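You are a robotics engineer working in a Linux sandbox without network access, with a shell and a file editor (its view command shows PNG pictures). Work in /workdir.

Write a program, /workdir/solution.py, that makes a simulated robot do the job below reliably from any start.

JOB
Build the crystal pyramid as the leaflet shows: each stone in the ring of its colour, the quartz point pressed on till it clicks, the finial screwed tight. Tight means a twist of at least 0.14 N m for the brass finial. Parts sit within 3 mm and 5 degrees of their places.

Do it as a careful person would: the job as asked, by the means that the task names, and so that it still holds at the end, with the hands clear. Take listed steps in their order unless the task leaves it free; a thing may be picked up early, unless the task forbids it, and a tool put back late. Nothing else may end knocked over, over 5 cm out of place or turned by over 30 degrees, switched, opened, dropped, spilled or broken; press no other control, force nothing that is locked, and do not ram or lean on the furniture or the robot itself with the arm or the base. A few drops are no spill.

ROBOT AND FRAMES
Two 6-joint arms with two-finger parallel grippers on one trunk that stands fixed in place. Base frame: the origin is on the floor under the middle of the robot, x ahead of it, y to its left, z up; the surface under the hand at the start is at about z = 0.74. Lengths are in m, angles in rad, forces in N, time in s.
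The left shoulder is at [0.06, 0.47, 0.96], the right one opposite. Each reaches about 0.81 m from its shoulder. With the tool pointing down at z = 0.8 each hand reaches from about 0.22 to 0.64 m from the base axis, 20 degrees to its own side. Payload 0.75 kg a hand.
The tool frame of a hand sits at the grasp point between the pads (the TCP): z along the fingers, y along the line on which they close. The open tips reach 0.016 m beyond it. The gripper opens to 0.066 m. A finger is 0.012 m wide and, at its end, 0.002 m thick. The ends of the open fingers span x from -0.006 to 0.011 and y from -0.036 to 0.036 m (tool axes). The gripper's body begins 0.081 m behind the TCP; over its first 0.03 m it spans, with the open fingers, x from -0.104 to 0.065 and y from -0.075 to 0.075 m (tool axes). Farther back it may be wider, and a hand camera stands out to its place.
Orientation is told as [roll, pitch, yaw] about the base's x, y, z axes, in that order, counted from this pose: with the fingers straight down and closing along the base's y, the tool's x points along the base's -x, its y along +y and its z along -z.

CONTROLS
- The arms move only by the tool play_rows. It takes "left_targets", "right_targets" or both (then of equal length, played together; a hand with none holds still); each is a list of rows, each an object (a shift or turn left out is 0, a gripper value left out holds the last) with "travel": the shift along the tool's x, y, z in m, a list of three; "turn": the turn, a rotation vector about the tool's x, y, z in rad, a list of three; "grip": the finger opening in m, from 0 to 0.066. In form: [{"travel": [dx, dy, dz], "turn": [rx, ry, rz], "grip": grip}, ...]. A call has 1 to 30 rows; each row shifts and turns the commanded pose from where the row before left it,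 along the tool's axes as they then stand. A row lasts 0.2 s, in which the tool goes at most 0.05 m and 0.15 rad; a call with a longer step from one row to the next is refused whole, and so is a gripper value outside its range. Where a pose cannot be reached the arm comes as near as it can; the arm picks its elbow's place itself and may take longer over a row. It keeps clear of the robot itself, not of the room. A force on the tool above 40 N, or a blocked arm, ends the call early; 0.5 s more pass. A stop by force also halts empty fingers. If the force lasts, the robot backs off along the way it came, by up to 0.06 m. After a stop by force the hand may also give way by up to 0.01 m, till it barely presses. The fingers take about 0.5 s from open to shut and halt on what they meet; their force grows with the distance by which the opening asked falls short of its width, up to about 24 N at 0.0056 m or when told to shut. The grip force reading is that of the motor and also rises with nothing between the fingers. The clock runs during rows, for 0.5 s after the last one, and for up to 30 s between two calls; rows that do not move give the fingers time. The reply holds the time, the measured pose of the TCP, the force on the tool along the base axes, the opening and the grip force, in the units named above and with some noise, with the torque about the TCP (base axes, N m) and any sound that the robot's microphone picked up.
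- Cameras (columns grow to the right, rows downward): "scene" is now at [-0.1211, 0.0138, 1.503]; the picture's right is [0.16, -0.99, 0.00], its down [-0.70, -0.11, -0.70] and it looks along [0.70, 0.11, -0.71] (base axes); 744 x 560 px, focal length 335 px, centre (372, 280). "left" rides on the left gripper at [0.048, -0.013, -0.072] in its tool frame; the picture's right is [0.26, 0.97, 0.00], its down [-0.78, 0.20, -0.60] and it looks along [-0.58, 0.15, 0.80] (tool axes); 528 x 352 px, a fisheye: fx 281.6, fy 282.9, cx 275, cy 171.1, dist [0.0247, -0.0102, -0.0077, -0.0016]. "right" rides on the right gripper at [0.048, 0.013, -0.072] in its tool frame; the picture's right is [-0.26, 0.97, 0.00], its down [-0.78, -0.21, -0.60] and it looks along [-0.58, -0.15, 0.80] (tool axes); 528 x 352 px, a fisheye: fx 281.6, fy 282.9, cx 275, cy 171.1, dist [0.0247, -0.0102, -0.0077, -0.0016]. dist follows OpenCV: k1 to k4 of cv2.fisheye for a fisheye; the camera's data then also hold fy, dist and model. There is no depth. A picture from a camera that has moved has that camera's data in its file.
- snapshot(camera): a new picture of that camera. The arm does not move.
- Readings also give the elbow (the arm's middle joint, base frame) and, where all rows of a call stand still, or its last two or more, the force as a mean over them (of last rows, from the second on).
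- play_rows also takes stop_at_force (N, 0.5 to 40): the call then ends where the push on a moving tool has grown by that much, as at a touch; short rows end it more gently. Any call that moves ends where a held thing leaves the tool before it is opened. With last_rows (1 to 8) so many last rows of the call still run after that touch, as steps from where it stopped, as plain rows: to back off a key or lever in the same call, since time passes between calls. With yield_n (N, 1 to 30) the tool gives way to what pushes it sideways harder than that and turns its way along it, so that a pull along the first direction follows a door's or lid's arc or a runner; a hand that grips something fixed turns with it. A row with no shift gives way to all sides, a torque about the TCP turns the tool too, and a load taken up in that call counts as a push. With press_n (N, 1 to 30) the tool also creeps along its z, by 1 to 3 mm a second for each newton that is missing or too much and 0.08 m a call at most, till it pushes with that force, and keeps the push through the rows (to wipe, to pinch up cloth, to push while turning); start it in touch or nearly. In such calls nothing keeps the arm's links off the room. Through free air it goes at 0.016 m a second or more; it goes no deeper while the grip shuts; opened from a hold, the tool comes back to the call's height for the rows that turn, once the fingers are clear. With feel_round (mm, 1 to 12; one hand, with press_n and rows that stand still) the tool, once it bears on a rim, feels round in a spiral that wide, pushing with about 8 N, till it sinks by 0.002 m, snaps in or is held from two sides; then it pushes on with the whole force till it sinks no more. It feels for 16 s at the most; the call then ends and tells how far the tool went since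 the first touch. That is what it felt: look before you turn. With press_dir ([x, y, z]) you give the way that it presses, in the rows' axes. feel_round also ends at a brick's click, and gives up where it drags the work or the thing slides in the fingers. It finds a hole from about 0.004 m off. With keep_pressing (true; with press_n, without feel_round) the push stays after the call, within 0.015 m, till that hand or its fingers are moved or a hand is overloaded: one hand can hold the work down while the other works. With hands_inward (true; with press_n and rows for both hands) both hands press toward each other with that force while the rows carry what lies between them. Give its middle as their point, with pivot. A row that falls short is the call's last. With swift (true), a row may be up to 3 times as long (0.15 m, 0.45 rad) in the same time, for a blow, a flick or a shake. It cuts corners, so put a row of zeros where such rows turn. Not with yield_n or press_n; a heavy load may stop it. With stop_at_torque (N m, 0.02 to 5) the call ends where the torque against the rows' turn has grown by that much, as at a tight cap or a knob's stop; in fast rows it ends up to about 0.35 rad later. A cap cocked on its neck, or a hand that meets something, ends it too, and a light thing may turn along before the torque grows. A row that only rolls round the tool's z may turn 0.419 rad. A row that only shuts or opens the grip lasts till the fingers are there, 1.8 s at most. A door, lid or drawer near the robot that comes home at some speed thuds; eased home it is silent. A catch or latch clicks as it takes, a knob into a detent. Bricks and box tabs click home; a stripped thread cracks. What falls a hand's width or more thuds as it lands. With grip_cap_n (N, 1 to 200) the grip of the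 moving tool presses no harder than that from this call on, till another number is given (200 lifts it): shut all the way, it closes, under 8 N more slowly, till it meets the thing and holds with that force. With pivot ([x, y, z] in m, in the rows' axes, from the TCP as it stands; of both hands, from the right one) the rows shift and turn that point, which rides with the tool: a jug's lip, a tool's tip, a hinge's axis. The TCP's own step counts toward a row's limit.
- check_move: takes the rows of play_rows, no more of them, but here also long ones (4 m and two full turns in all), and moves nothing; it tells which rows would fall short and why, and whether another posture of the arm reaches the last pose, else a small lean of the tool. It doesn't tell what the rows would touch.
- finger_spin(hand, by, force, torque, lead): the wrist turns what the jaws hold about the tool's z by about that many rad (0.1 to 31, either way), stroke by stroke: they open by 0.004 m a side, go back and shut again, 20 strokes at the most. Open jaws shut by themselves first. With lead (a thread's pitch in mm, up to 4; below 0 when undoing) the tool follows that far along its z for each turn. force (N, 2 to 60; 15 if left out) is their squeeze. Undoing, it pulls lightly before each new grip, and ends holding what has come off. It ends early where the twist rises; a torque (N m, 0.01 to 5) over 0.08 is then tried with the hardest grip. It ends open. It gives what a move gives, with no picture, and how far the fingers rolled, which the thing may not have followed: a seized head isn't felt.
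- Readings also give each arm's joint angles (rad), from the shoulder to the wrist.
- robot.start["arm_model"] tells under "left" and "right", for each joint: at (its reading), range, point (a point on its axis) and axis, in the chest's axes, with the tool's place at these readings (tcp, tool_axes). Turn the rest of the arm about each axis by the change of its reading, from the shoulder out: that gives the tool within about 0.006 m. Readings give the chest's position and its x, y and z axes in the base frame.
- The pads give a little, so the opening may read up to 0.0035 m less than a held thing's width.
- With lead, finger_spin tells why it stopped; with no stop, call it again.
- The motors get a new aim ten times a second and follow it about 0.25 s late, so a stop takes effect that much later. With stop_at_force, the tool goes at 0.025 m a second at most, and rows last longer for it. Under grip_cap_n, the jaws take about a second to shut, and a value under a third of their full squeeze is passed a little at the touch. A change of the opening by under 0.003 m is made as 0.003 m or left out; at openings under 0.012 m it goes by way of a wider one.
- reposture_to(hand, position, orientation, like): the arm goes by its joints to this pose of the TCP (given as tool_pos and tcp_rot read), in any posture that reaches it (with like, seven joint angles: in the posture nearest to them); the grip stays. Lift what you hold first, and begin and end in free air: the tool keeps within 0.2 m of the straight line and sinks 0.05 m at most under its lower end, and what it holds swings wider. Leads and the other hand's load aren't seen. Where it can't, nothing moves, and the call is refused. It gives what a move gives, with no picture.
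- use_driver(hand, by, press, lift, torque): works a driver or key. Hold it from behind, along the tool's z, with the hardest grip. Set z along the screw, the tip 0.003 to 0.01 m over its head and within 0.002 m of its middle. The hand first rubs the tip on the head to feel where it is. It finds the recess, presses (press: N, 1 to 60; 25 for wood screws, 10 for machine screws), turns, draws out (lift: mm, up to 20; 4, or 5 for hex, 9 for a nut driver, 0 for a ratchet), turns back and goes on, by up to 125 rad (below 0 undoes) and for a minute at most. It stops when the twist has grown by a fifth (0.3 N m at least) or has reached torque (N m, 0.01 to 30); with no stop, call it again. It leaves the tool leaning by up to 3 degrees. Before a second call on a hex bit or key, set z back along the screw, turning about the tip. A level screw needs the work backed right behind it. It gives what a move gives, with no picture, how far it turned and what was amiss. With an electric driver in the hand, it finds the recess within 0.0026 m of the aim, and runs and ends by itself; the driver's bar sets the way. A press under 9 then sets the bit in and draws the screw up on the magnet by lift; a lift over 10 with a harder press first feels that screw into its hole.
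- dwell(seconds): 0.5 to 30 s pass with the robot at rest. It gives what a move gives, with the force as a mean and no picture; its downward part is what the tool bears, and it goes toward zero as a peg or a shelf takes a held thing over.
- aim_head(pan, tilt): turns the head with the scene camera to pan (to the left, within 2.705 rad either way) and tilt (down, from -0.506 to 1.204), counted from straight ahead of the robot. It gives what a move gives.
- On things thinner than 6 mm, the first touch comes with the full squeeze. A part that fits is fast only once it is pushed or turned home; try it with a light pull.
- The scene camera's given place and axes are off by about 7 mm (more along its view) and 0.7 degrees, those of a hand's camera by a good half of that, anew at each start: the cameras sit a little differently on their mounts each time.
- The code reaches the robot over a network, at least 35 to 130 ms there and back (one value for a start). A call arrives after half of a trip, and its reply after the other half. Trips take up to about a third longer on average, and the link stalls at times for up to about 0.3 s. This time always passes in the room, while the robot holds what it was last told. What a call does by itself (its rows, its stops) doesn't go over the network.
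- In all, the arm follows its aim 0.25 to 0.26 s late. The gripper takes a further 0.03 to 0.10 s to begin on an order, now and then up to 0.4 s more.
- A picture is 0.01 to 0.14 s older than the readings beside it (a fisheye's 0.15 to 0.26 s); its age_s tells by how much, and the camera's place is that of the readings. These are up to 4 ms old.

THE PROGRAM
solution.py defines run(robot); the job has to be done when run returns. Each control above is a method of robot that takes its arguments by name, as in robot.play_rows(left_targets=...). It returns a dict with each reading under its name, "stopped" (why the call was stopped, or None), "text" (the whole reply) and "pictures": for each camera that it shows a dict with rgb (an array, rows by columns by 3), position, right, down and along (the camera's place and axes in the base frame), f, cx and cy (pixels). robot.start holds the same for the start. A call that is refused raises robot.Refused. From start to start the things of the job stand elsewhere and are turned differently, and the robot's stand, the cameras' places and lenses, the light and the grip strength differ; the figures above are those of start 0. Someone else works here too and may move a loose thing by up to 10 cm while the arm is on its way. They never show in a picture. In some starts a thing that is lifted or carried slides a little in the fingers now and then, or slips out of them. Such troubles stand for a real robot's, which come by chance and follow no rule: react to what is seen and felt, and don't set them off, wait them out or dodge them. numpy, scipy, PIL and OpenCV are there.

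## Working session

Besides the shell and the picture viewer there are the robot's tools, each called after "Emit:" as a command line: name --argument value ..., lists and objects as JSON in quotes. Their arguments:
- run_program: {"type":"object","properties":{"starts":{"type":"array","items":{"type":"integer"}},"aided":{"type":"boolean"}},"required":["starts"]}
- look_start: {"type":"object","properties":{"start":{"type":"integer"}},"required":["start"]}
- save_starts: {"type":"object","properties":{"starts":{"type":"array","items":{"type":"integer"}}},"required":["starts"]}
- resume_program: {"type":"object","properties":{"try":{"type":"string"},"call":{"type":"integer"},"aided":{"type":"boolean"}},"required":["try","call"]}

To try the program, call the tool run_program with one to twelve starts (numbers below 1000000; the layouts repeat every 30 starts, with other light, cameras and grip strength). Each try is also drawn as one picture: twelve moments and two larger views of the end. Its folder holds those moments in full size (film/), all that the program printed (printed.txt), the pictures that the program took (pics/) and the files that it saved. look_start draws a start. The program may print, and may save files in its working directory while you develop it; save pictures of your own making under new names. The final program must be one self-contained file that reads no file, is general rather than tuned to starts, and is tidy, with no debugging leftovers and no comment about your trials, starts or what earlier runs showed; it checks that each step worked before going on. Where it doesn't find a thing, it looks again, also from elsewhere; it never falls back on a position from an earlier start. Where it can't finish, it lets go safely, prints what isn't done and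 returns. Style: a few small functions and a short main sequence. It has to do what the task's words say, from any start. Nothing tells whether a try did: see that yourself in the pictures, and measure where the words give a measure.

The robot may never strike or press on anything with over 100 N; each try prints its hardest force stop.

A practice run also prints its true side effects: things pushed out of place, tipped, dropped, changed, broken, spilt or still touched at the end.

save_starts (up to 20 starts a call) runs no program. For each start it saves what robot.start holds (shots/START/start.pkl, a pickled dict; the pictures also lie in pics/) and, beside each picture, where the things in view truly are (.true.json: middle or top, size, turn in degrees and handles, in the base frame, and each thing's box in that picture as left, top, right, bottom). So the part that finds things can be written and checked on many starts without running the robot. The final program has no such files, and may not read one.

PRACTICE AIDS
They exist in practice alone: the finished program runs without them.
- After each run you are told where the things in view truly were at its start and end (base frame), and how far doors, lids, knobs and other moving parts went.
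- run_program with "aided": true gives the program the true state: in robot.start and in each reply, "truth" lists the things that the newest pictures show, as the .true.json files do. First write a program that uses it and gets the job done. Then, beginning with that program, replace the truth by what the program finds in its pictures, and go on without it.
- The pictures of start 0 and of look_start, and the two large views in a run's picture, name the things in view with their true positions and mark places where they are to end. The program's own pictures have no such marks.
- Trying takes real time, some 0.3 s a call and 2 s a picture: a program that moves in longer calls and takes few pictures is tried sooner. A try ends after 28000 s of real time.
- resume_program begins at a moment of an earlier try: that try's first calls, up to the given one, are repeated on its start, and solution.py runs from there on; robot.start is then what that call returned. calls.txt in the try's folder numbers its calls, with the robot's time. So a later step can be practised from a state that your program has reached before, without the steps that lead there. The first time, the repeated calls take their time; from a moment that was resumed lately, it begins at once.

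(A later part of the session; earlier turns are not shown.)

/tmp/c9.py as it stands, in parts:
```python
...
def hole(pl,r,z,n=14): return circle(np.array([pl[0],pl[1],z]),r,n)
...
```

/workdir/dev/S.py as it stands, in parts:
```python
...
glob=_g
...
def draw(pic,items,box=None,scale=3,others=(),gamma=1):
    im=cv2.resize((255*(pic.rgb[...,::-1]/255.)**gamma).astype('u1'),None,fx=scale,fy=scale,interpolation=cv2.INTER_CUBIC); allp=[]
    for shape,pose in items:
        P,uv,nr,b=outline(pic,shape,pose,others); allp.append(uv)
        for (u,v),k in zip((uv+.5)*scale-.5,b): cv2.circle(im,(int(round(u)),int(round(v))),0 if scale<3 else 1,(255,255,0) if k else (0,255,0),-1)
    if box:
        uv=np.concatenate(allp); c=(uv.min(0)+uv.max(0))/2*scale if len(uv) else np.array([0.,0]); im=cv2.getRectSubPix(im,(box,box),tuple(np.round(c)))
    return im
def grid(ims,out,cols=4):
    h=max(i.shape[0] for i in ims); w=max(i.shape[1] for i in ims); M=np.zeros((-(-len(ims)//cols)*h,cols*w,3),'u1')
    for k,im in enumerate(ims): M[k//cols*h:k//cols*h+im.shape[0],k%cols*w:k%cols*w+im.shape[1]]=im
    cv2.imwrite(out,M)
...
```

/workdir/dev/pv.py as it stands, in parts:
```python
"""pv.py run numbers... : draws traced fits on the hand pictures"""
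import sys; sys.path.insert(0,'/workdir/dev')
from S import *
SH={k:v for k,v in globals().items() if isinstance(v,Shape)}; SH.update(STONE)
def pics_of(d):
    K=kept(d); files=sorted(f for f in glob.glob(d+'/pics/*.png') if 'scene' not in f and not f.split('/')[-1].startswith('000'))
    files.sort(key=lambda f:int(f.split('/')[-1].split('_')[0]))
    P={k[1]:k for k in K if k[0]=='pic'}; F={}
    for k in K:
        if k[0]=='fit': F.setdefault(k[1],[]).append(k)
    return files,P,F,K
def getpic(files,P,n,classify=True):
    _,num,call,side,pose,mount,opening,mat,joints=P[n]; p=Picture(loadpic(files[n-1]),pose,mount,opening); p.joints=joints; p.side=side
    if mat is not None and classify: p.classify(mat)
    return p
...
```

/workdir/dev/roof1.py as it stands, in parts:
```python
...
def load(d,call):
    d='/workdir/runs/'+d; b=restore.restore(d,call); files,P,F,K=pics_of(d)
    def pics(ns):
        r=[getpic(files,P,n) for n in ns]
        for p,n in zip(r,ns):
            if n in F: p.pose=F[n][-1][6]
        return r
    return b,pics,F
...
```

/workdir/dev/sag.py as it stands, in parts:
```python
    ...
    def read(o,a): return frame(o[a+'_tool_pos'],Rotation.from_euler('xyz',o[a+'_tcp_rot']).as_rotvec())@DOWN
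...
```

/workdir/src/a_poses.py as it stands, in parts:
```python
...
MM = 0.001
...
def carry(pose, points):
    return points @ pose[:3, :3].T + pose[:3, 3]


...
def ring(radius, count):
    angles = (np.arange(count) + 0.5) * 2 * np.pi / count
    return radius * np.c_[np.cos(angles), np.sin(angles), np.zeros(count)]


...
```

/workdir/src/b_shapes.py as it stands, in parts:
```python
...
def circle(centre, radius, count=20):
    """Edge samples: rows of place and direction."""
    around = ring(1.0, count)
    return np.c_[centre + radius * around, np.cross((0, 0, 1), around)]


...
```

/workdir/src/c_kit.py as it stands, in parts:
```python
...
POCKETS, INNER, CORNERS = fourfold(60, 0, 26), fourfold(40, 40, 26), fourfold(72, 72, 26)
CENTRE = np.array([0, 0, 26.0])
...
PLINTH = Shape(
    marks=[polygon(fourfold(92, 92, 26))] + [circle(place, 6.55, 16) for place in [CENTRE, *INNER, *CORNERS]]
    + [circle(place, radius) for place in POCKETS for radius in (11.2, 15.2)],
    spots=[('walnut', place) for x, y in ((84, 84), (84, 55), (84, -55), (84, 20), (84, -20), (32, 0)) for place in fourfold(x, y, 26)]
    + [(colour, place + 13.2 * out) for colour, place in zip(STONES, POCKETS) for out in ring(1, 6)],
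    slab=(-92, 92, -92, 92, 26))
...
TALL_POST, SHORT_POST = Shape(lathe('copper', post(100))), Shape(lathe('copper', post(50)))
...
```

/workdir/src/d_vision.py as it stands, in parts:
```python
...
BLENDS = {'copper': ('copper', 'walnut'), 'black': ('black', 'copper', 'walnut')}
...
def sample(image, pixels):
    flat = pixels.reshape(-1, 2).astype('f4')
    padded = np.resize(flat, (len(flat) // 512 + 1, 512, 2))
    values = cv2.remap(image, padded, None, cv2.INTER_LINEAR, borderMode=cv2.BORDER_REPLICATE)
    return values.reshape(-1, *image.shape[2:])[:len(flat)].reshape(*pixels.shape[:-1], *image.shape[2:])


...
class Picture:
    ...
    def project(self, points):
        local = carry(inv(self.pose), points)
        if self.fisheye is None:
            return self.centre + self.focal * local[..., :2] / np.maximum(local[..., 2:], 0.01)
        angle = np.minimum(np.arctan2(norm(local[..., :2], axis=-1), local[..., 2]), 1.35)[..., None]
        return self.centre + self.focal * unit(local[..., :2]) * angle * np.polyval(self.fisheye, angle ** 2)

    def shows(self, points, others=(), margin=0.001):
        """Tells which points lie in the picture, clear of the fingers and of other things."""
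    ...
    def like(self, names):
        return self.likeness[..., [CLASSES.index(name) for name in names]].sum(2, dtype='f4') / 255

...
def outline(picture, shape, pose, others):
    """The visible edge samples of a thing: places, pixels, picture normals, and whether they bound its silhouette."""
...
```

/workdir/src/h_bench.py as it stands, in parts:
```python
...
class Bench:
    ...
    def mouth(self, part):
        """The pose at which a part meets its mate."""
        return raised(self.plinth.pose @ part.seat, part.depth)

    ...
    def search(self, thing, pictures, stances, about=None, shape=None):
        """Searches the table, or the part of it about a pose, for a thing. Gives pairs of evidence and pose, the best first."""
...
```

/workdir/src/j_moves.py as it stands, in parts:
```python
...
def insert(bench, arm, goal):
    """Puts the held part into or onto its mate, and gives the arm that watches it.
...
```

View /tmp/v.png

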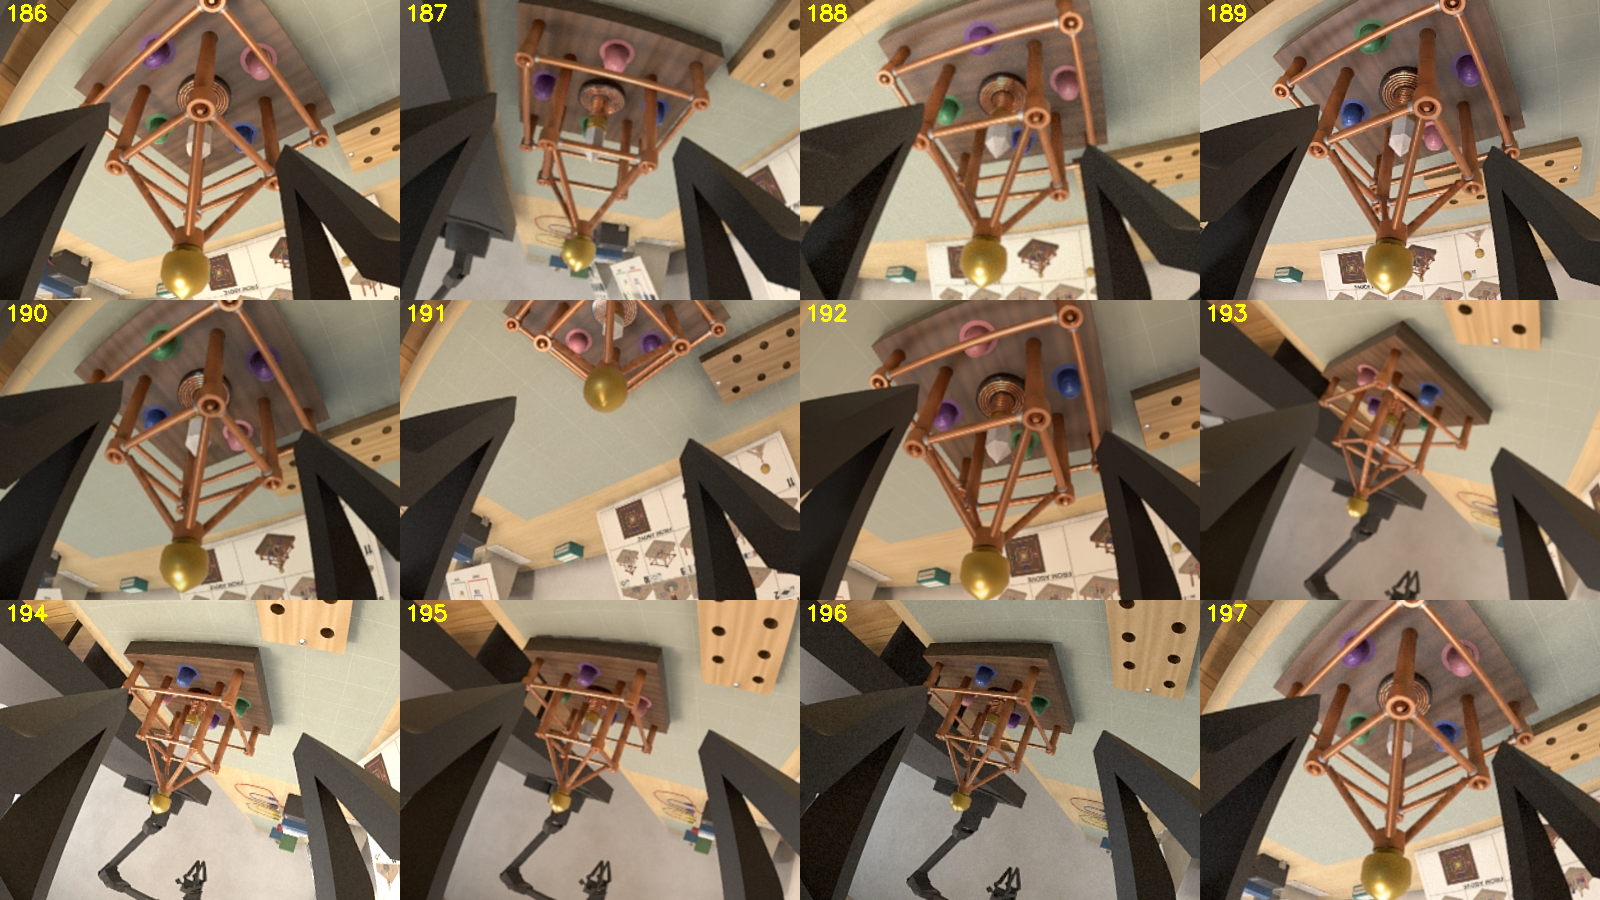

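View /workdir/runs/020_start197/film.png

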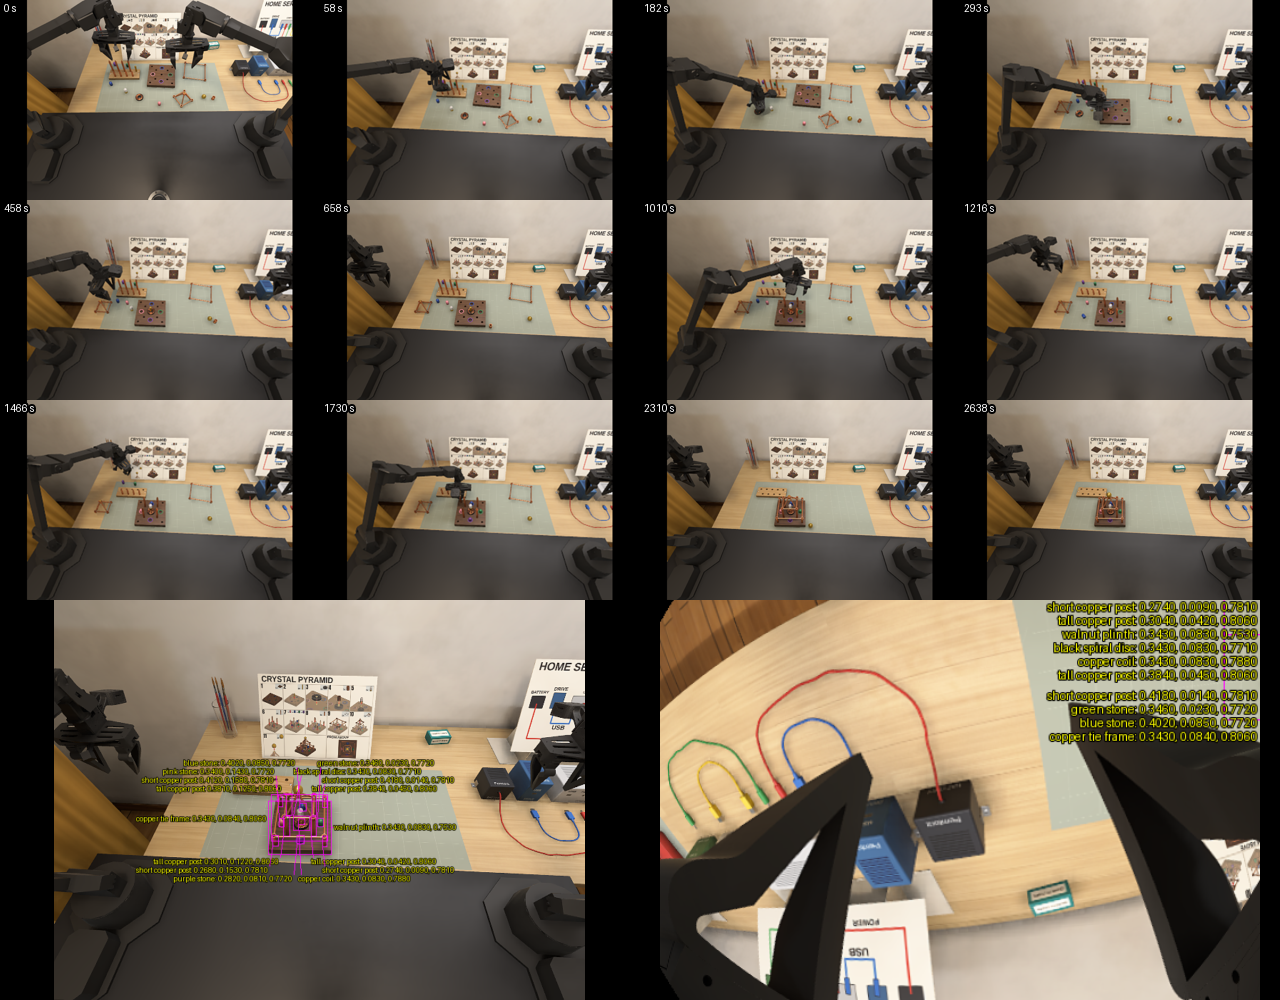

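```bash
cd /workdir; for s in 187 193 197 195 190; do echo "== $s"; grep -n -B9 'TROUBLE \(the plinth\|the disc\|the short\|the green\|the place\)' runs/020_start$s/notes.txt | cut -c1-150; done | head -150
```

```text
== 187
635- 466   905    fit #94 PLINTH q0.22 c0.20 [ 5.5 -0.8 -0.1 -0.   0.   2.4]
636- 466   905    search plinth  0.02@[311 113 740] 0.01@[286 128 740] 0.00@[371  86 740] 0.00@[341  86 740]
637- 466   905    fit #94 PLINTH q0.50 c0.65 [-0.2  0.1 -0.  -0.1 -0.  -2.4]
638- 466   905    fit #94 PLINTH q0.53 c0.57 [ 0.   0.   0.  -0.  -0.  -0.3]
639- 466   905    fit #94 PLINTH q0.53 c0.56 [-2.  -4.   0.  -0.  -0.   5.8]
640- 466   905    fit #94 PLINTH q0.20 c0.36 [-5.9 -9.5  0.   0.   0.  87. ]
641- 466   905    fit #94 PLINTH q0.12 c0.23 [  0.1  -3.3  -0.1   0.    0.  -41.1]
642- 466   905    fit #94 PLINTH q0.20 c0.21 [  4.7  -0.1  -0.2  -0.1   0.  -15.8]
643- 466   905    search plinth  0.02@[311 113 740] 0.01@[299 123 740] 0.00@[369  86 740] 0.00@[341  88 740]
644: 466   905    TROUBLE the plinth does not show clearly
== 193
31-  63   174    set_down left [315 276 740] 
32-  68   181     fit #24 purple q0.89 c0.93 [  2.1   1.4   0.9  35.  -59.4   0.2]
33-  68   181     fit #24 purple q0.90 c0.93 [  2.3   1.4   1.3  43.7 -73.4   0.3]
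34-  70   184     touch MET [ 1.2 -1.1  5.1] z 1.07 [ 0.2 -1.1  5.9]
35-  74   188     fit #25 purple q0.71 c0.97 [-1.6 -0.8 -0.2 -0.  -0.   0. ]
36-  74   188   pick left plinth [-2 82 36] [493  24 740]
37-  81   200    fit #26 PLINTH q0.17 c0.45 [ 0.1 -3.4  0.6  0.2  0.3 -3.2]
38-  81   200    fit #26 PLINTH q0.95 c0.89 [ 1.3 -0.8 -0.1 -0.8 -1.2 51.1]
39-  81   200    search plinth  0.38@[474  12 740]
40:  81   200    TROUBLE the plinth has moved
--
738- 497   993    fit #112 PLINTH q0.10 c0.10 [  4.5  -1.7  -0.2   0.   -0.  -56.3]
739- 497   993    search plinth  0.02@[361  84 740] 0.00@[333  93 740] 0.00@[336 149 740] 0.00@[441 110 740]
740- 497   993    fit #112 PLINTH q0.52 c0.62 [-0.   0.  -0.1  0.   0.  -0.4]
741- 497   993    fit #112 PLINTH q0.54 c0.62 [-0.   0.  -0.2  0.   0.  -0.5]
742- 497   993    fit #112 PLINTH q0.53 c0.35 [  -1.5  -10.6   -0.2    0.     0.  -105. ]
743- 497   993    fit #112 PLINTH q0.11 c0.09 [  2.7  -1.8  -0.    0.   -0.  -55.9]
744- 497   993    fit #112 PLINTH q0.06 c0.13 [-3.  -3.3  0.   0.  -0.  -0.4]
745- 497   993    fit #112 PLINTH q0.17 c0.32 [ 3.  -1.9  0.1 -0.  -0.   3. ]
746- 497   993    search plinth  0.02@[361  84 740] 0.00@[330  96 740] 0.00@[337 149 740] 0.00@[441 110 740]
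747: 497   993    TROUBLE the plinth does not show clearly
== 197
210- 269   591    fit #68 COIL q0.65 c0.88 [ -0.2  -0.5  -2.6  71.1 -39.2  -0.5]
211- 269   591    fit #68 COIL q0.59 c0.88 [ -0.2  -0.2   2.1 -61.4  35.4  -0. ]
212- 269   591    fit #68 COIL q0.59 c0.75 [  0.   -0.1  -1.7 -71.4  40.7  -0.3]
213- 269   591    fit #68 COIL q0.49 c0.76 [  0.3   0.5  -0.7 -33.9  19.2  -0.1]
214- 269   591    fit #68 COIL q0.72 c0.82 [  -1.2   -2.     6.4 -113.9   65.9    0.1]
215- 269   591    fit #68 COIL q0.72 c0.72 [ -0.6  -1.3   6.9  41.  -23.2  -0. ]
216- 269   591    fit #68 COIL q0.70 c0.70 [  0.2  -0.    2.9 -93.6  53.4  -0.3]
217- 269   591    fit #68 COIL q0.55 c0.66 [  1.3   2.4  -0.5  33.6 -19.1  -0.1]
218- 269   591    fit #68 COIL q0.57 c0.68 [ -0.3  -0.5   3.8 -50.2  30.    0.3]
219: 269   591    TROUBLE the place of the coil is out of reach
--
767- 755  1577    fit #171 PLINTH q0.31 c0.39 [ -2.6  -2.8  -0.2   0.    0.  -55.7]
768- 755  1577    search plinth  0.03@[339  84 740] 0.01@[356  72 740] 0.01@[383  60 740] 0.00@[323 117 740]
769- 755  1577    fit #171 PLINTH q0.49 c0.69 [ 0.2 -0.3 -0.  -0.1  0.1  4.5]
770- 755  1577    fit #171 PLINTH q0.49 c0.69 [ 0.3 -0.3 -0.  -0.   0.   5.1]
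771- 755  1577    fit #171 PLINTH q0.49 c0.69 [-3.7 -6.3 -0.  -0.   0.  14.5]
772- 755  1577    fit #171 PLINTH q0.24 c0.43 [ -1.2   2.3  -0.2   0.   -0.  -26.5]
773- 755  1577    fit #171 PLINTH q0.09 c0.26 [-2.1 -3.9  0.2  0.  -0.  60. ]
774- 755  1577    fit #171 PLINTH q0.35 c0.45 [ -4.9  -3.9   0.   -0.   -0.  -75.6]
775- 755  1577    search plinth  0.03@[340  83 740] 0.01@[354  74 740] 0.01@[383  60 740] 0.00@[331 118 740]
776: 755  1577    TROUBLE the plinth does not show clearly
== 195
234- 215   436    fit #49 DISC q0.76 c0.90 [ 0.3 -0.2 -0.2  0.1 -3.1 -1.1]
235- 217   439    touch  [ 2.5 -1.3  0.3] z 69.22 [ 0.5 -0.1  1.2]
236- 218   443    touch MET [0.5 0.3 5.2] z 23.16 [ 1.6  3.6 -0.3]
237- 222   447   fit #50 PLINTH q0.94 c0.84 [-0.  -0.  -3.   0.4 -2.7 -2.5]
238- 222   447   fit #50 DISC q0.74 c0.94 [ 1.  -0.8 -2.8  0.1 -9.3 -0. ]
239- 222   447   fit #50 DISC q0.76 c0.94 [ 1.  -0.8 -2.8 -4.4 -6.1 -0. ]
240- 222   447   check_seat disc SEATED [ 1.  -0.8 -2.8 -4.4 -6.1 -0. ]
241- 222   447   straighten disc 
242- 222   447    seating disc  plan(inf None None)
243: 222   447    TROUBLE the disc cannot be gripped again
--
1586- 644  1273   fit #137 SHORT_POST q0.43 c0.87 [ -0.1   0.3   0.2  90.2 -14.7  14.7]
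1587- 644  1273   fit #137 SHORT_POST q0.89 c0.70 [-0.3  0.7  0.1 76.3  1.3 21.6]
1588- 644  1273   fit #137 SHORT_POST q0.29 c0.91 [-1.  -0.4  0.4 -6.5  8.2 -0.9]
1589- 644  1273   fit #137 SHORT_POST q0.21 c0.88 [ -0.1  -0.3   0.5 -12.5 -42.2 -13.4]
1590- 644  1273   fit #137 SHORT_POST q0.22 c0.90 [-0.  -0.   0.1 -0.3 -4.9 -1.3]
1591- 644  1273   fit #137 SHORT_POST q0.15 c0.91 [ 0.   0.3 -0.1  3.8 -6.1 -1.8]
1592- 644  1273   fit #137 SHORT_POST q0.19 c0.90 [ 0.1  0.5  0.1 10.6 -5.3 -2.4]
1593- 644  1273   fit #137 SHORT_POST q0.40 c0.84 [  0.2  -0.1  -0.1  81.7  35.  -19.2]
1594- 644  1273   check_seat short post NONE 
1595: 644  1273   TROUBLE the short post is not to be seen
--
1940- 807  1636    grip 18.0
1941- 808  1639   insert left [371 129 850] 
1942- 811  1644    fit #180 PLINTH q0.28 c0.57 [-1.8  0.7  0.  -0.1 -0.1 -8.4]
1943- 811  1644    fit #180 PLINTH q0.41 c0.56 [-2.2  4.7  0.2  0.  -0.   4.8]
1944- 811  1644    fit #180 PLINTH q0.17 c0.20 [-0.5 -0.2 -0.1 -0.  -0.  53.2]
1945- 811  1644    fit #180 PLINTH q0.09 c0.29 [  1.3   5.4   0.    0.    0.  -46. ]
1946- 811  1644    fit #180 PLINTH q0.15 c0.24 [ -3.5   9.3  -0.   -0.    0.  -11. ]
1947- 811  1644    fit #180 PLINTH q0.14 c0.25 [-4.1 -3.7 -0.1  0.  -0.  14.6]
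1948- 811  1644    search plinth  0.00@[382 141 740] 0.00@[422 135 740] 0.00@[435 171 740] 0.00@[318 167 740]
1949: 811  1644    TROUBLE the plinth is not where it was
== 190
584- 505   982    fit #96 green q0.72 c0.78 [  0.3   1.2   0.6 -51.5  13.3  -0.2]
585- 505   982    fit #96 green q0.45 c0.74 [ -0.   -0.1   1.5  39.  -10.5  -0. ]
586- 505   982    fit #96 green q0.60 c0.70 [ 0.1 -0.   7.9  4.6 -1.2  0. ]
587- 505   982    fit #96 green q0.66 c0.75 [  2.1   8.1  11.9 228.6 -62.   -0.5]
588- 505   982    fit #96 green q0.56 c0.69 [  0.7   2.7   8.7 130.3 -34.6  -0.2]
589- 505   982    fit #96 green q0.71 c0.76 [  1.5   5.9  10.2 133.1 -36.3  -0.5]
590- 505   982    fit #96 green q0.59 c0.70 [  0.8   3.    9.6 142.3 -38.6   0. ]
591- 505   982    fit #96 green q0.74 c0.78 [  0.3   1.1   8.5 -46.2  11.5  -0.4]
592- 505   982    fit #96 green q0.46 c0.72 [  0.2  -0.1   6.7  48.4 -13.8   0.5]
593: 505   982    TROUBLE the green stone sits askew in the fingers
```

```bash
cd /workdir; cat > /tmp/a.py <<'E'
import sys; sys.path.insert(0,'/workdir/dev')
from pv import *
ims=[]
for run,ns in (('187',[94]),('193',[112]),('197',[171]),('195',[180,137,50]),('197',[68]),('190',[96]),('193',[26])):
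    files,P,F,K=pics_of('/workdir/runs/020_start'+run)
    for n in ns:
        p=getpic(files,P,n,False); last={}
        for f in F.get(n,[]):
            if f[2] not in last or f[5]>last[f[2]][5]+0.01: last[f[2]]=f
            p.pose=f[6]
        im=cv2.resize((255*(p.rgb[...,::-1]/255.)**0.8).astype('u1'),None,fx=1,fy=1)
        for k,f in last.items():
            others=[type('T',(),dict(shape=SH[a],pose=b)) for a,b in f[7] if a]
            for u,v in outline(p,SH[k],f[4],others)[1]: cv2.circle(im,(int(round(u)),int(round(v))),0,(0,255,0),-1)
        cv2.putText(im,run+' #%d'%n,(5,18),0,0.6,(0,255,255),2); ims.append(im)
grid(ims,'/tmp/v.png',3)
E
python3 /tmp/a.py
```

```text
(no output)
```

View /tmp/v.png

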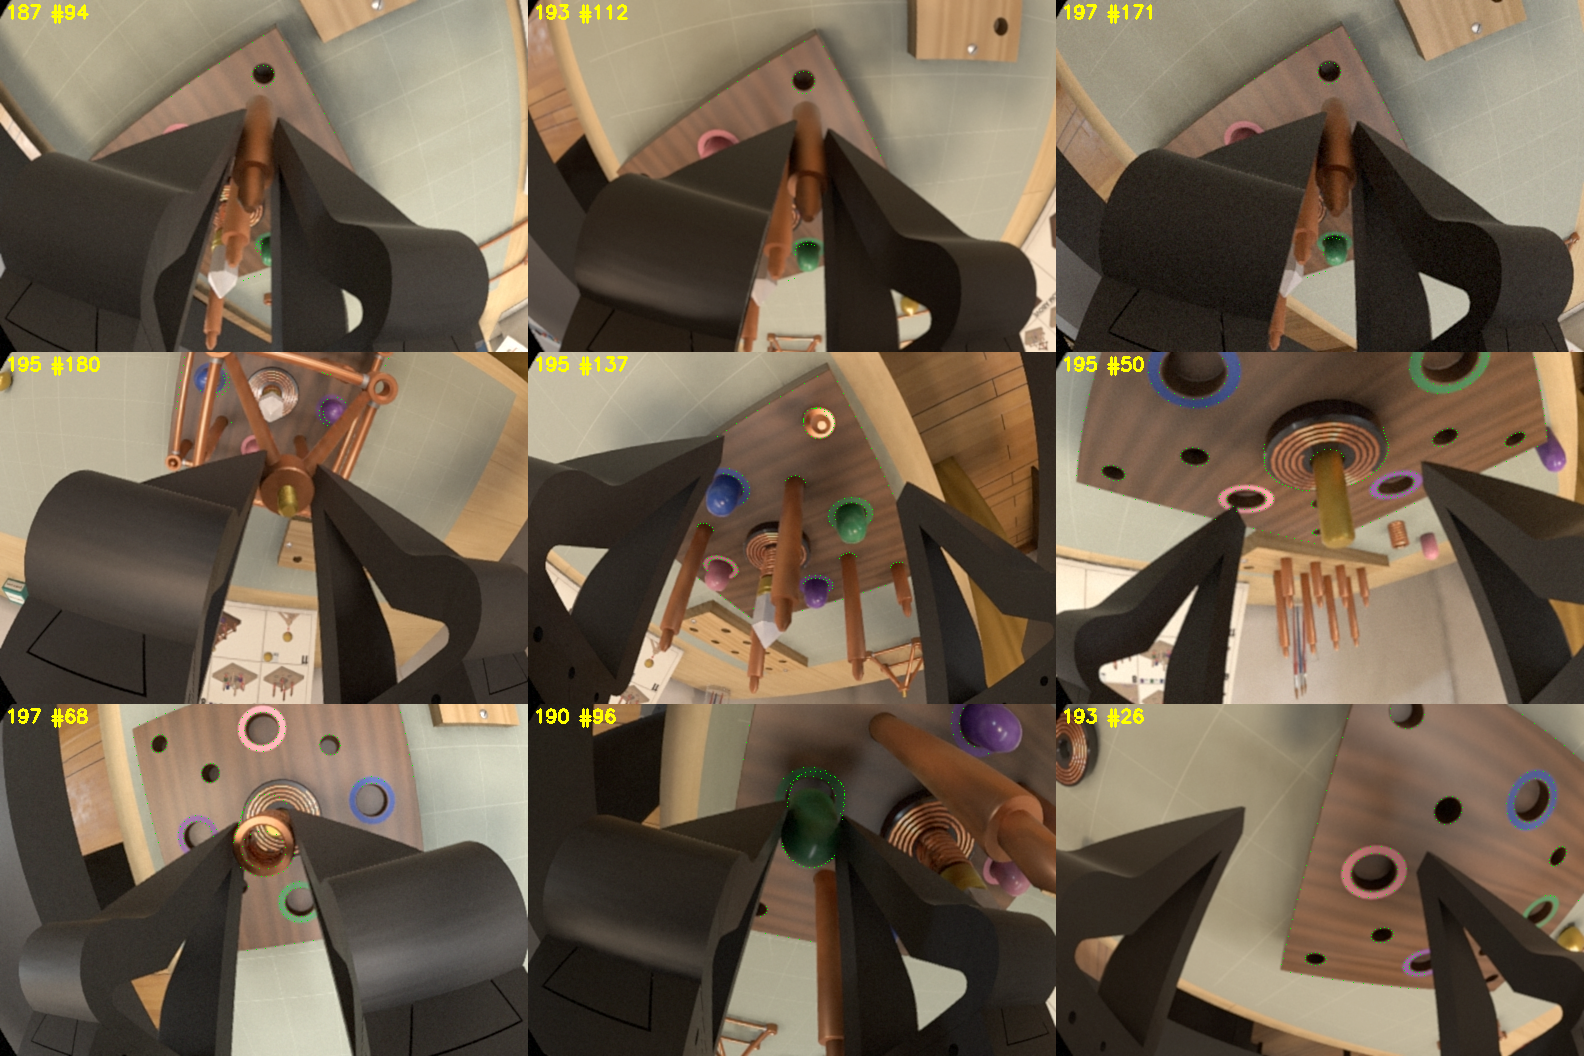

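```bash
cd /workdir; for x in "187 94" "193 112" "197 171" "195 180"; do set -- $x; grep "fit #$2 " runs/020_start$1/notes.txt | head -2; done; echo; grep -n "look_at_seat\|straighten\|check_landing\|take_off\|look_for" runs/020_start*/notes.txt | awk '{print $1,$4,$5,$6}' | sed 's/runs.020_start//;s/.notes.txt//' | tr '\n' ';' | cut -c1-3000; echo; grep "check_seat" runs/020_start*/notes.txt | grep -v FITTED | sed 's/runs.020_start//;s/.notes.txt//' | cut -c1-130
```

```text
 466   905    fit #94 PLINTH q0.53 c0.65 [-0.8  0.2  0.  -0.1 -0.1  5.1]
 466   905    fit #94 PLINTH q0.53 c0.65 [-0.8  0.2 -0.  -0.  -0.   5.6]
 497   993    fit #112 PLINTH q0.54 c0.65 [-0.9  0.7 -0.2 -0.   0.   0.2]
 497   993    fit #112 PLINTH q0.54 c0.65 [-0.9  0.7 -0.2  0.   0.  -0.2]
 755  1577    fit #171 PLINTH q0.47 c0.66 [-1.9  1.  -0.1 -0.1 -0.  -0.9]
 755  1577    fit #171 PLINTH q0.51 c0.66 [-2.   1.2 -0.1 -0.   0.  -3.7]
 811  1644    fit #180 PLINTH q0.28 c0.57 [-1.8  0.7  0.  -0.1 -0.1 -8.4]
 811  1644    fit #180 PLINTH q0.41 c0.56 [-2.2  4.7  0.2  0.  -0.   4.8]

186:410: check_landing left ;186:536: check_landing left ;186:547: check_landing left ;186:558: check_landing left ;186:590: check_landing left ;186:988: check_landing left ;186:1094: look_at_seat tie frame;186:1098: look_for tie frame;187:457: check_landing left ;188:217: check_landing left ;188:490: check_landing left ;188:583: check_landing left ;188:630: check_landing left ;188:1077: check_landing left ;190:729: check_landing left ;190:742: check_landing left ;191:63: look_at_seat blue stone;191:83: look_for blue stone;191:500: look_at_seat blue stone;191:520: look_for blue stone;191:792: straighten short post;191:1450: look_at_seat finial ;192:155: check_landing left ;192:598: check_landing left ;192:645: check_landing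 left ;192:856: check_landing left ;192:924: check_landing left ;193:179: check_landing left ;193:650: check_landing left ;193:661: check_landing left ;193:672: check_landing left ;194:372: check_landing left ;194:556: check_landing left ;195:241: straighten disc ;195:1013: check_landing left ;195:1253: check_landing left ;195:1334: check_landing left ;195:1601: look_at_seat short post;195:1621: take_off short post;196:285: check_landing left ;196:360: check_landing left ;196:408: check_landing left ;196:543: check_landing left ;196:772: check_landing left ;197:179: look_at_seat coil ;197:183: look_for coil ;197:325: check_landing left ;197:343: straighten quartz point;197:535: look_at_seat blue stone;197:539: look_for blue stone;197:544: take_off blue stone;197:580: look_at_seat blue stone;197:600: look_for blue stone;197:850: check_landing left ;197:863: check_landing left ;197:1253: check_landing left ;197:1300: check_landing left ;197:1452: straighten tie frame;197:1482:1031 pyramid frame ;197:1502:1041 pyramid frame ;197:1556:1118 finial  ;197:1560:1125 finial  ;

186: 662  1296    check_seat tie frame NONE 
187: 648  1278   check_seat tie frame LOOSE [ 0.2  0.2  2.  -9.6 -8.4  6.3]
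191: 125   301    check_seat blue stone NONE 
191: 448   939    check_seat blue stone NONE 
191: 639  1305   check_seat short post SEATED [ -1.1   0.6  -0.4 -15.6 -27.8   0. ]
191: 910  1879   check_seat finial SEATED [  2.3   0.7  -1.8   3.8   2.9 -14.3]
194: 624  1244   check_seat tie frame LOOSE [  1.1   1.6   2.7 -32.9  13.3  12.7]
195: 222   447   check_seat disc SEATED [ 1.  -0.8 -2.8 -4.4 -6.1 -0. ]
195: 644  1273   check_seat short post NONE 
195: 684  1367    check_seat short post LOOSE [ -0.7   1.1  11.6 191.6 266.1 -25.1]
197: 246   527    check_seat coil NONE 
197: 366   774   check_seat quartz point SEATED [ -2.    0.5  -0.   -4.8 -23.6  -0. ]
197: 541  1130    check_seat blue stone NONE 
197: 606  1286    check_seat blue stone NONE 
197: 975  2021   check_seat tie frame SEATED [ -0.5   1.2   1.1   0.9 -23.2   9. ]
197: 982  2038     check_seat tie frame SEATED [-0.3 -1.5 -1.  13.1  5.5 13.1]
197:1041  2154    check_seat pyramid frame NONE 
197:1125  2340    check_seat finial NONE 
```

```bash
cd /workdir; cat > /tmp/q.py <<'E'
import re,glob,numpy as np
rows=[]
for f in sorted(glob.glob('/workdir/runs/0[12][890]_start*/notes.txt')):
    seen=set(); L=open(f).read().split('\n'); go=False
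    for l in L:
        go=go or 'fit_part' in l
        m=re.search(r'fit #(\d+) PLINTH q([\d.]+) c([\d.]+) \[(.*)\]',l)
        if m and go and m[1] not in seen:
            seen.add(m[1]); v=np.array(m[4].split(),float); rows.append((f.split('/')[-2],int(m[1]),float(m[2]),float(m[3]),v))
q=np.array([r[2] for r in rows]); print(len(q),np.histogram(q,[0,.3,.4,.45,.5,.55,.6,.7,.8,1.01])[0])
for r in rows:
    if r[2]<0.56: print(*r[:4],r[4])
E
python3 /tmp/q.py | cut -c1-120 | head -70
```

```text
3146 [   6    1    0    2    4    4   88  376 2665]
018_start124 207 0.48 0.63 [-3.3  1.3 -0.   0.3 -0.2 -4.1]
018_start127 32 0.21 0.5 [ -1.1  -0.1   3.6 -90.  -39.4 -28.3]
018_start142 35 0.2 0.41 [ 1.7  1.7 -6.1 91.3 -5.9 12.1]
018_start143 188 0.36 0.45 [ 2.6  2.  -0.2 -0.2 -0.1 -5.5]
018_start149 163 0.25 0.39 [ 1.4 -0.5  0.1  0.3 -0.2 -2.5]
019_start127 31 0.24 0.44 [-0.7  0.7  0.6 39.3  0.6 10.5]
019_start127 125 0.53 0.8 [-0.2  0.1 -0.1  0.1 -0.3 -3.6]
019_start185 222 0.54 0.76 [-0.3  0.   0.1  0.   0.   1.9]
020_start187 94 0.53 0.65 [-0.8  0.2  0.  -0.1 -0.1  5.1]
020_start193 26 0.17 0.45 [ 0.1 -3.4  0.6  0.2  0.3 -3.2]
020_start193 112 0.54 0.65 [-0.9  0.7 -0.2 -0.   0.   0.2]
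020_start195 180 0.28 0.57 [-1.8  0.7  0.  -0.1 -0.1 -8.4]
020_start197 171 0.47 0.66 [-1.9  1.  -0.1 -0.1 -0.  -0.9]
```

```bash
cd /workdir; sed -n 1535,1578p runs/020_start195/notes.txt | awk '!/fit #/ || !seen[$4$5]++' | cut -c1-150; echo; grep -n -B14 -A12 "check_seat tie frame LOOSE" runs/020_start187/notes.txt runs/020_start194/notes.txt | sed 's/runs.020_start//;s/.notes.txt//' | awk '!/fit #/ || !seen[$5$6]++' | cut -c1-150
```

```text
 636  1262    fit #135 SHORT_POST q0.14 c0.65 [-2.   3.5  0.6 27.8 15.6  0.2]
 638  1266    touch  [ 0.2 -1.4 -0. ] z 28.57 [-0.6 -1.1  0.6]
 639  1268    touch  [0.6 0.4 0.9] z 6.49 [ 0.  -1.6  1.4]
 640  1268    fit #136 SHORT_POST q0.53 c0.00 [ 0.2 -0.3  0.1 -4.4 -2.2  0. ]
 644  1273   fit #137 PLINTH q0.92 c0.93 [ 0.8 -0.2  0.5  2.  -0.9  0.5]
 644  1273   fit #137 SHORT_POST q0.20 c0.90 [-0.1  0.1  0.  -1.1 -0.5 -0. ]

187-1160- 644  1271    fit #134 TIE q0.67 c0.97 [ -3.2   5.6   4.9 211.4 196.3  51.2]
187-1171- 648  1278   fit #135 PLINTH q0.91 c0.92 [ 0.9 -0.4  0.8 -0.5 -0.1  0.3]
187-1172- 648  1278   fit #135 TIE q0.65 c0.98 [ 0.2  0.1  1.9 -9.6 -8.3  5.8]
187:1174: 648  1278   check_seat tie frame LOOSE [ 0.2  0.2  2.  -9.6 -8.4  6.3]
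187-1175- 648  1278   seating tie frame ideal plan(2.9 left 0)
187-1176- 648  1278   seating tie frame  plan(5.7 left 0)
187-1177- 648  1278   pick left tie frame [74 71 17] [314 113 802]
187-1178- 655  1293    fit #136 TIE q0.62 c0.96 [ -2.8   3.5  -1.9   0.6   0.1 -17.8]
187-1179- 658  1300    touch  [0.5 0.4 0.4] z 70.88 [ 1.  -0.1  1.3]
187-1180- 659  1301    touch  [-1.5  1.2 -1.4] z 64.14 [-1.7  1.8  1.3]
187-1181- 660  1302    grip 18.0
187-1182- 661  1304   insert left [314 112 800] 
187-1183- 665  1308    post_watcher left 
187-1184- 667  1312    fit #137 PLINTH q0.84 c0.81 [-2.2  2.2  0.4  1.3  0.7  6.5]
187-1185- 667  1312    fit #137 TIE q0.77 c0.98 [-2.9  2.2 -0.6 21.9  2.9 10.7]
--
194-1106- 612  1226    fit #132 TIE q0.74 c0.95 [  0.3   1.    6.9  63.5 -18.7  10.1]
194-1107- 614  1229    fit #133 PLINTH q0.92 c0.84 [-0.6 -1.6  1.9 -1.1  2.1 -0.2]
194-1108- 614  1229    fit #133 TIE q0.75 c0.95 [ 1.5  0.2  6.9 67.3 -8.3  1.1]
194-1110- 616  1231    fit #134 PLINTH q0.95 c0.88 [-0.  -0.   2.1 -1.6  2.3  1.4]
194-1113- 618  1235    touch  [-0.4 -1.2 -2.2] z 74.3 [-0.2 -0.7 -1.3]
194-1114- 619  1237    touch MET [0.4 1.3 5.7] z 63.37 [-3.2 -7.3 -0.6]
194-1117- 624  1244   fit #136 PLINTH q0.94 c0.87 [ 0.2 -0.3  2.1 -2.   2.8 -0.6]
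194:1120: 624  1244   check_seat tie frame LOOSE [  1.1   1.6   2.7 -32.9  13.3  12.7]
194-1121- 624  1244   seating tie frame ideal plan(3.0 left 0)
194-1122- 624  1244   seating tie frame  plan(5.3 left 0)
194-1123- 624  1244   pick left tie frame [ 71 -74  17] [369 160 803]
194-1125- 632  1262    touch  [ 0.7 -0.4 -0.6] z 73.99 [ 1.1 -0.4  1.4]
194-1126- 633  1262    touch  [-0.1  0.3  0.8] z 70.44 [ 0.7 -0.7  1.9]
194-1127- 634  1264    grip 16.0
194-1128- 635  1266   insert left [371 159 800] 
194-1129- 639  1270    post_watcher left 
194-1130- 641  1275    fit #138 PLINTH q0.86 c0.83 [ 0.7  3.8 -1.2 -0.1  1.1  2.1]
194-1131- 641  1275    fit #138 TIE q0.46 c0.81 [ -0.2  -0.2  -9.2 -83.7 100.5   3.4]
```

```bash
cd /workdir; awk '$1>=615 && $1<=690' runs/020_start195/notes.txt | awk '!/fit #/ || seen[$4$5]++<2' | cut -c1-150; python3 - <<'E'
import sys; sys.path.insert(0,'/workdir/dev')
from pv import *
files,P,F,K=pics_of('/workdir/runs/020_start195'); ims=[]
for n in range(132,138):
    p=getpic(files,P,n,False); fs=[f for f in F.get(n,[]) if f[2]=='SHORT_POST']; 
    best=max(fs,key=lambda f:f[5]); p.pose=best[6]
    im=draw(p,[(SHORT_POST,best[4])],500,2.5,gamma=0.8); cv2.putText(im,'%d q%.2f'%(n,best[5]),(5,18),0,0.6,(0,255,255),2); ims.append(im)
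grid(ims,'/tmp/v.png',3)
E
```

```text
 615  1222   fit #132 PLINTH q0.92 c0.92 [-0.2 -0.6  0.5  0.7 -1.1 -3.4]
 615  1222   fit #132 SHORT_POST q0.75 c0.92 [-0.1  0.2 -0.2  5.   3.4  0. ]
 615  1222   fit #132 SHORT_POST q0.75 c0.92 [-0.2  0.2 -0.2  5.   3.4  0. ]
 615  1222   check_seat short post FITTED [-0.1  0.2 -0.2  5.   3.4  0. ]
 615  1222  fit_part short post 
 615  1222   seating short post ideal plan(0.9 left 0)
 615  1222   seating short post  plan(1.5 left 0)
 615  1222   pick left short post [-1  2 44] [535 346 746]
 622  1238    fit #133 SHORT_POST q0.76 c0.92 [ 0.9 -0.4 -0.  -0.6  1.6  0. ]
 625  1245    touch  [-2.9 -0.3 -2.7] z 40.27 [-2.2  0.4  0.9]
 626  1246    touch  [ 0.7 -0.3  1.4] z 39.38 [-4.4  0.8  1. ]
 627  1246    touch  [ 1.5  0.4 -0.4] z 37.56 [ 2.1 -0.8  1.2]
 628  1248    grip 10.7
 629  1250   insert left [298  59 750] 
 634  1259    fit #134 PLINTH q0.83 c0.84 [-0.1 -0.1  0.3  0.1  0.5 -0.3]
 634  1259    fit #134 SHORT_POST q0.66 c0.80 [-0.2 -0.   0.6  4.2  3.1  0. ]
 634  1259    fit #134 SHORT_POST q0.55 c0.80 [-0.  -0.1  1.   7.6  5.7  0. ]
 636  1262    fit #135 PLINTH q0.73 c0.84 [-0.7  0.3  0.7 -0.   0.7 -1. ]
 636  1262    fit #135 SHORT_POST q0.24 c0.79 [-0.7  1.   0.3 18.1 11.1  0.1]
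 636  1262    fit #135 SHORT_POST q0.38 c0.79 [ 0.1 -0.1  5.7  6.7  2.4  0.3]
 638  1266    touch  [ 0.2 -1.4 -0. ] z 28.57 [-0.6 -1.1  0.6]
 639  1268    touch  [0.6 0.4 0.9] z 6.49 [ 0.  -1.6  1.4]
 640  1268    fit #136 SHORT_POST q0.53 c0.00 [ 0.2 -0.3  0.1 -4.4 -2.2  0. ]
 640  1268    fit #136 SHORT_POST q0.65 c0.65 [ 0.  -0.1  4.7 -2.7 -1.4  0.1]
 644  1273   fit #137 PLINTH q0.92 c0.93 [ 0.8 -0.2  0.5  2.  -0.9  0.5]
 644  1273   fit #137 SHORT_POST q0.20 c0.90 [-0.1  0.1  0.  -1.1 -0.5 -0. ]
 644  1273   fit #137 SHORT_POST q0.20 c0.90 [-0.1  0.1  0.  -0.8 -0.6 -0. ]
 644  1273   check_seat short post NONE 
 644  1273   TROUBLE the short post is not to be seen
 644  1273  put_aside left 
 644  1273  put_aside right 
 644  1273  take_stock 
 644  1273   look_around 
 671  1338   fit #148 PLINTH q0.94 c0.85 [-0.1  1.2 -0.1  0.3  0.4  5.1]
 671  1338   look_at_seat short post 
 684  1367    fit #151 SHORT_POST q0.24 c0.77 [ 0.3  0.2 -0.  -2.9 11.  -0. ]
 684  1367    fit #151 SHORT_POST q0.21 c0.77 [ 0.3 -0.  -0.  -8.2 13.5  0. ]
 684  1367    check_seat short post LOOSE [ -0.7   1.1  11.6 191.6 266.1 -25.1]
 684  1367   take_off short post 
 684  1367    resting short post  plan(2.4 left 10)
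 684  1367    ferry short post 
 684  1367     resting short post  plan(2.4 left 10)
 684  1367     pick left short post [ 0  0 44] [299  60 762]
 689  1384      fit #152 SHORT_POST q0.81 c0.93 [-0.8 -0.3 -0.1 -2.1  3.5  4.3]
```

View /tmp/v.png

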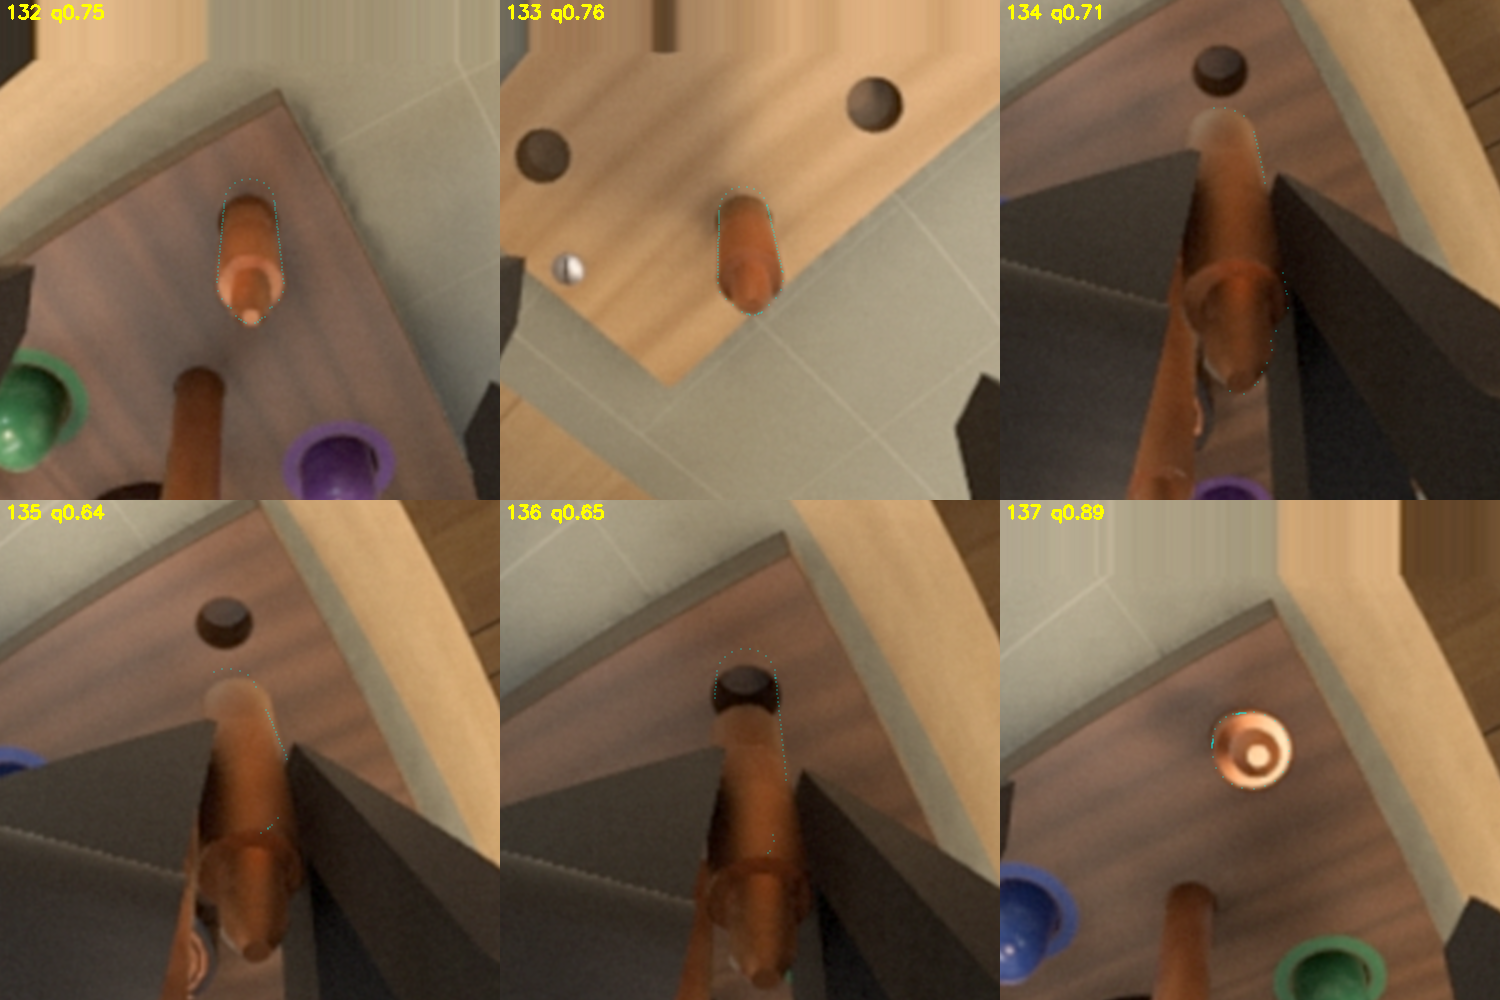

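```bash
cd /workdir; cat > dev/hole.py <<'E'
import sys; sys.path.insert(0,'/workdir/dev')
from pv import *
rows=[];ims=[]
for d in sorted(glob.glob('/workdir/runs/0[12][890]_start*')):
    files,P,F,K=pics_of(d); lastp=None
    for n in sorted(F):
        fs=F[n]; kinds={f[2] for f in fs}
        if 'PLINTH' in kinds: lastp=max([f for f in fs if f[2]=='PLINTH'],key=lambda f:f[5])[4]; continue
        if n not in P or P[n][6]>0.015 or lastp is None: continue
        f=fs[0]
        if f[2] not in('SPINDLE','TALL_POST','SHORT_POST'): continue
        loc=carry(inv(lastp),f[3][:3,3]); holes=np.array([CENTRE,*INNER,*CORNERS])*MM; h=holes[norm(holes-loc,axis=1).argmin()]
        if norm((h-loc)[:2])>0.008 or loc[2]>0.04: continue
        p=getpic(files,P,n); p.pose=f[6]; mouth=carry(lastp,h)
        pts=mouth+np.r_[ring(0.0035,8),ring(0.0015,3)]; seen=p.shows(pts,margin=0)
        px=p.project(pts[seen]); b=sample(p.like(['black']),px); around=np.median(sample(p.light.mean(2),p.project(mouth+ring(0.011,16))[p.shows(mouth+ring(0.011,16))]))
        own=sample(p.like(BLENDS.get(SH[f[2]].colour,(SH[f[2]].colour,))),px)
        nxt=F.get(n+1,[]); released=n+1 in P and P[n+1][6]>0.03
        im=cv2.getRectSubPix(cv2.resize(p.rgb[...,::-1],None,fx=2,fy=2),(130,130),tuple(2*p.project(mouth[None])[0]))
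        rows.append((d[-8:],n,f[2],int(seen.sum()),float(b.mean()) if len(b) else -1,float(own.mean()) if len(b) else -1,released,round(loc[2]*1e3),im))
pickle.dump(rows,open('/tmp/hole.pkl','wb'))
E
time python3 dev/hole.py 2>&1 | tail -3; python3 - <<'E'
import sys; sys.path.insert(0,'/workdir/dev')
from S import *
rows=pickle.load(open('/tmp/hole.pkl','rb')); print(len(rows),sum(r[6] for r in rows))
rel=sorted([r for r in rows if r[6]],key=lambda r:-r[4]); non=[r for r in rows if not r[6]]
print(np.percentile([r[3] for r in rel],[0,5,25,50]))
ims=[]
for r in rel[:24]+non[:24]:
    im=r[-1].copy(); cv2.putText(im,'%s#%d'%(r[0][-3:],r[1]),(2,12),0,0.4,(0,255,255),1); cv2.putText(im,'%.2f %.2f n%d'%(r[4],r[5],r[3]),(2,125),0,0.45,(0,255,0) if r[6] else (255,255,0),1); ims.append(im)
grid(ims,'/tmp/v.png',8)
E
```

```text
394 308
[ 1.    7.35 11.   11.  ]
real	1m21.286s
user	1m19.783s
sys	0m1.539s
```

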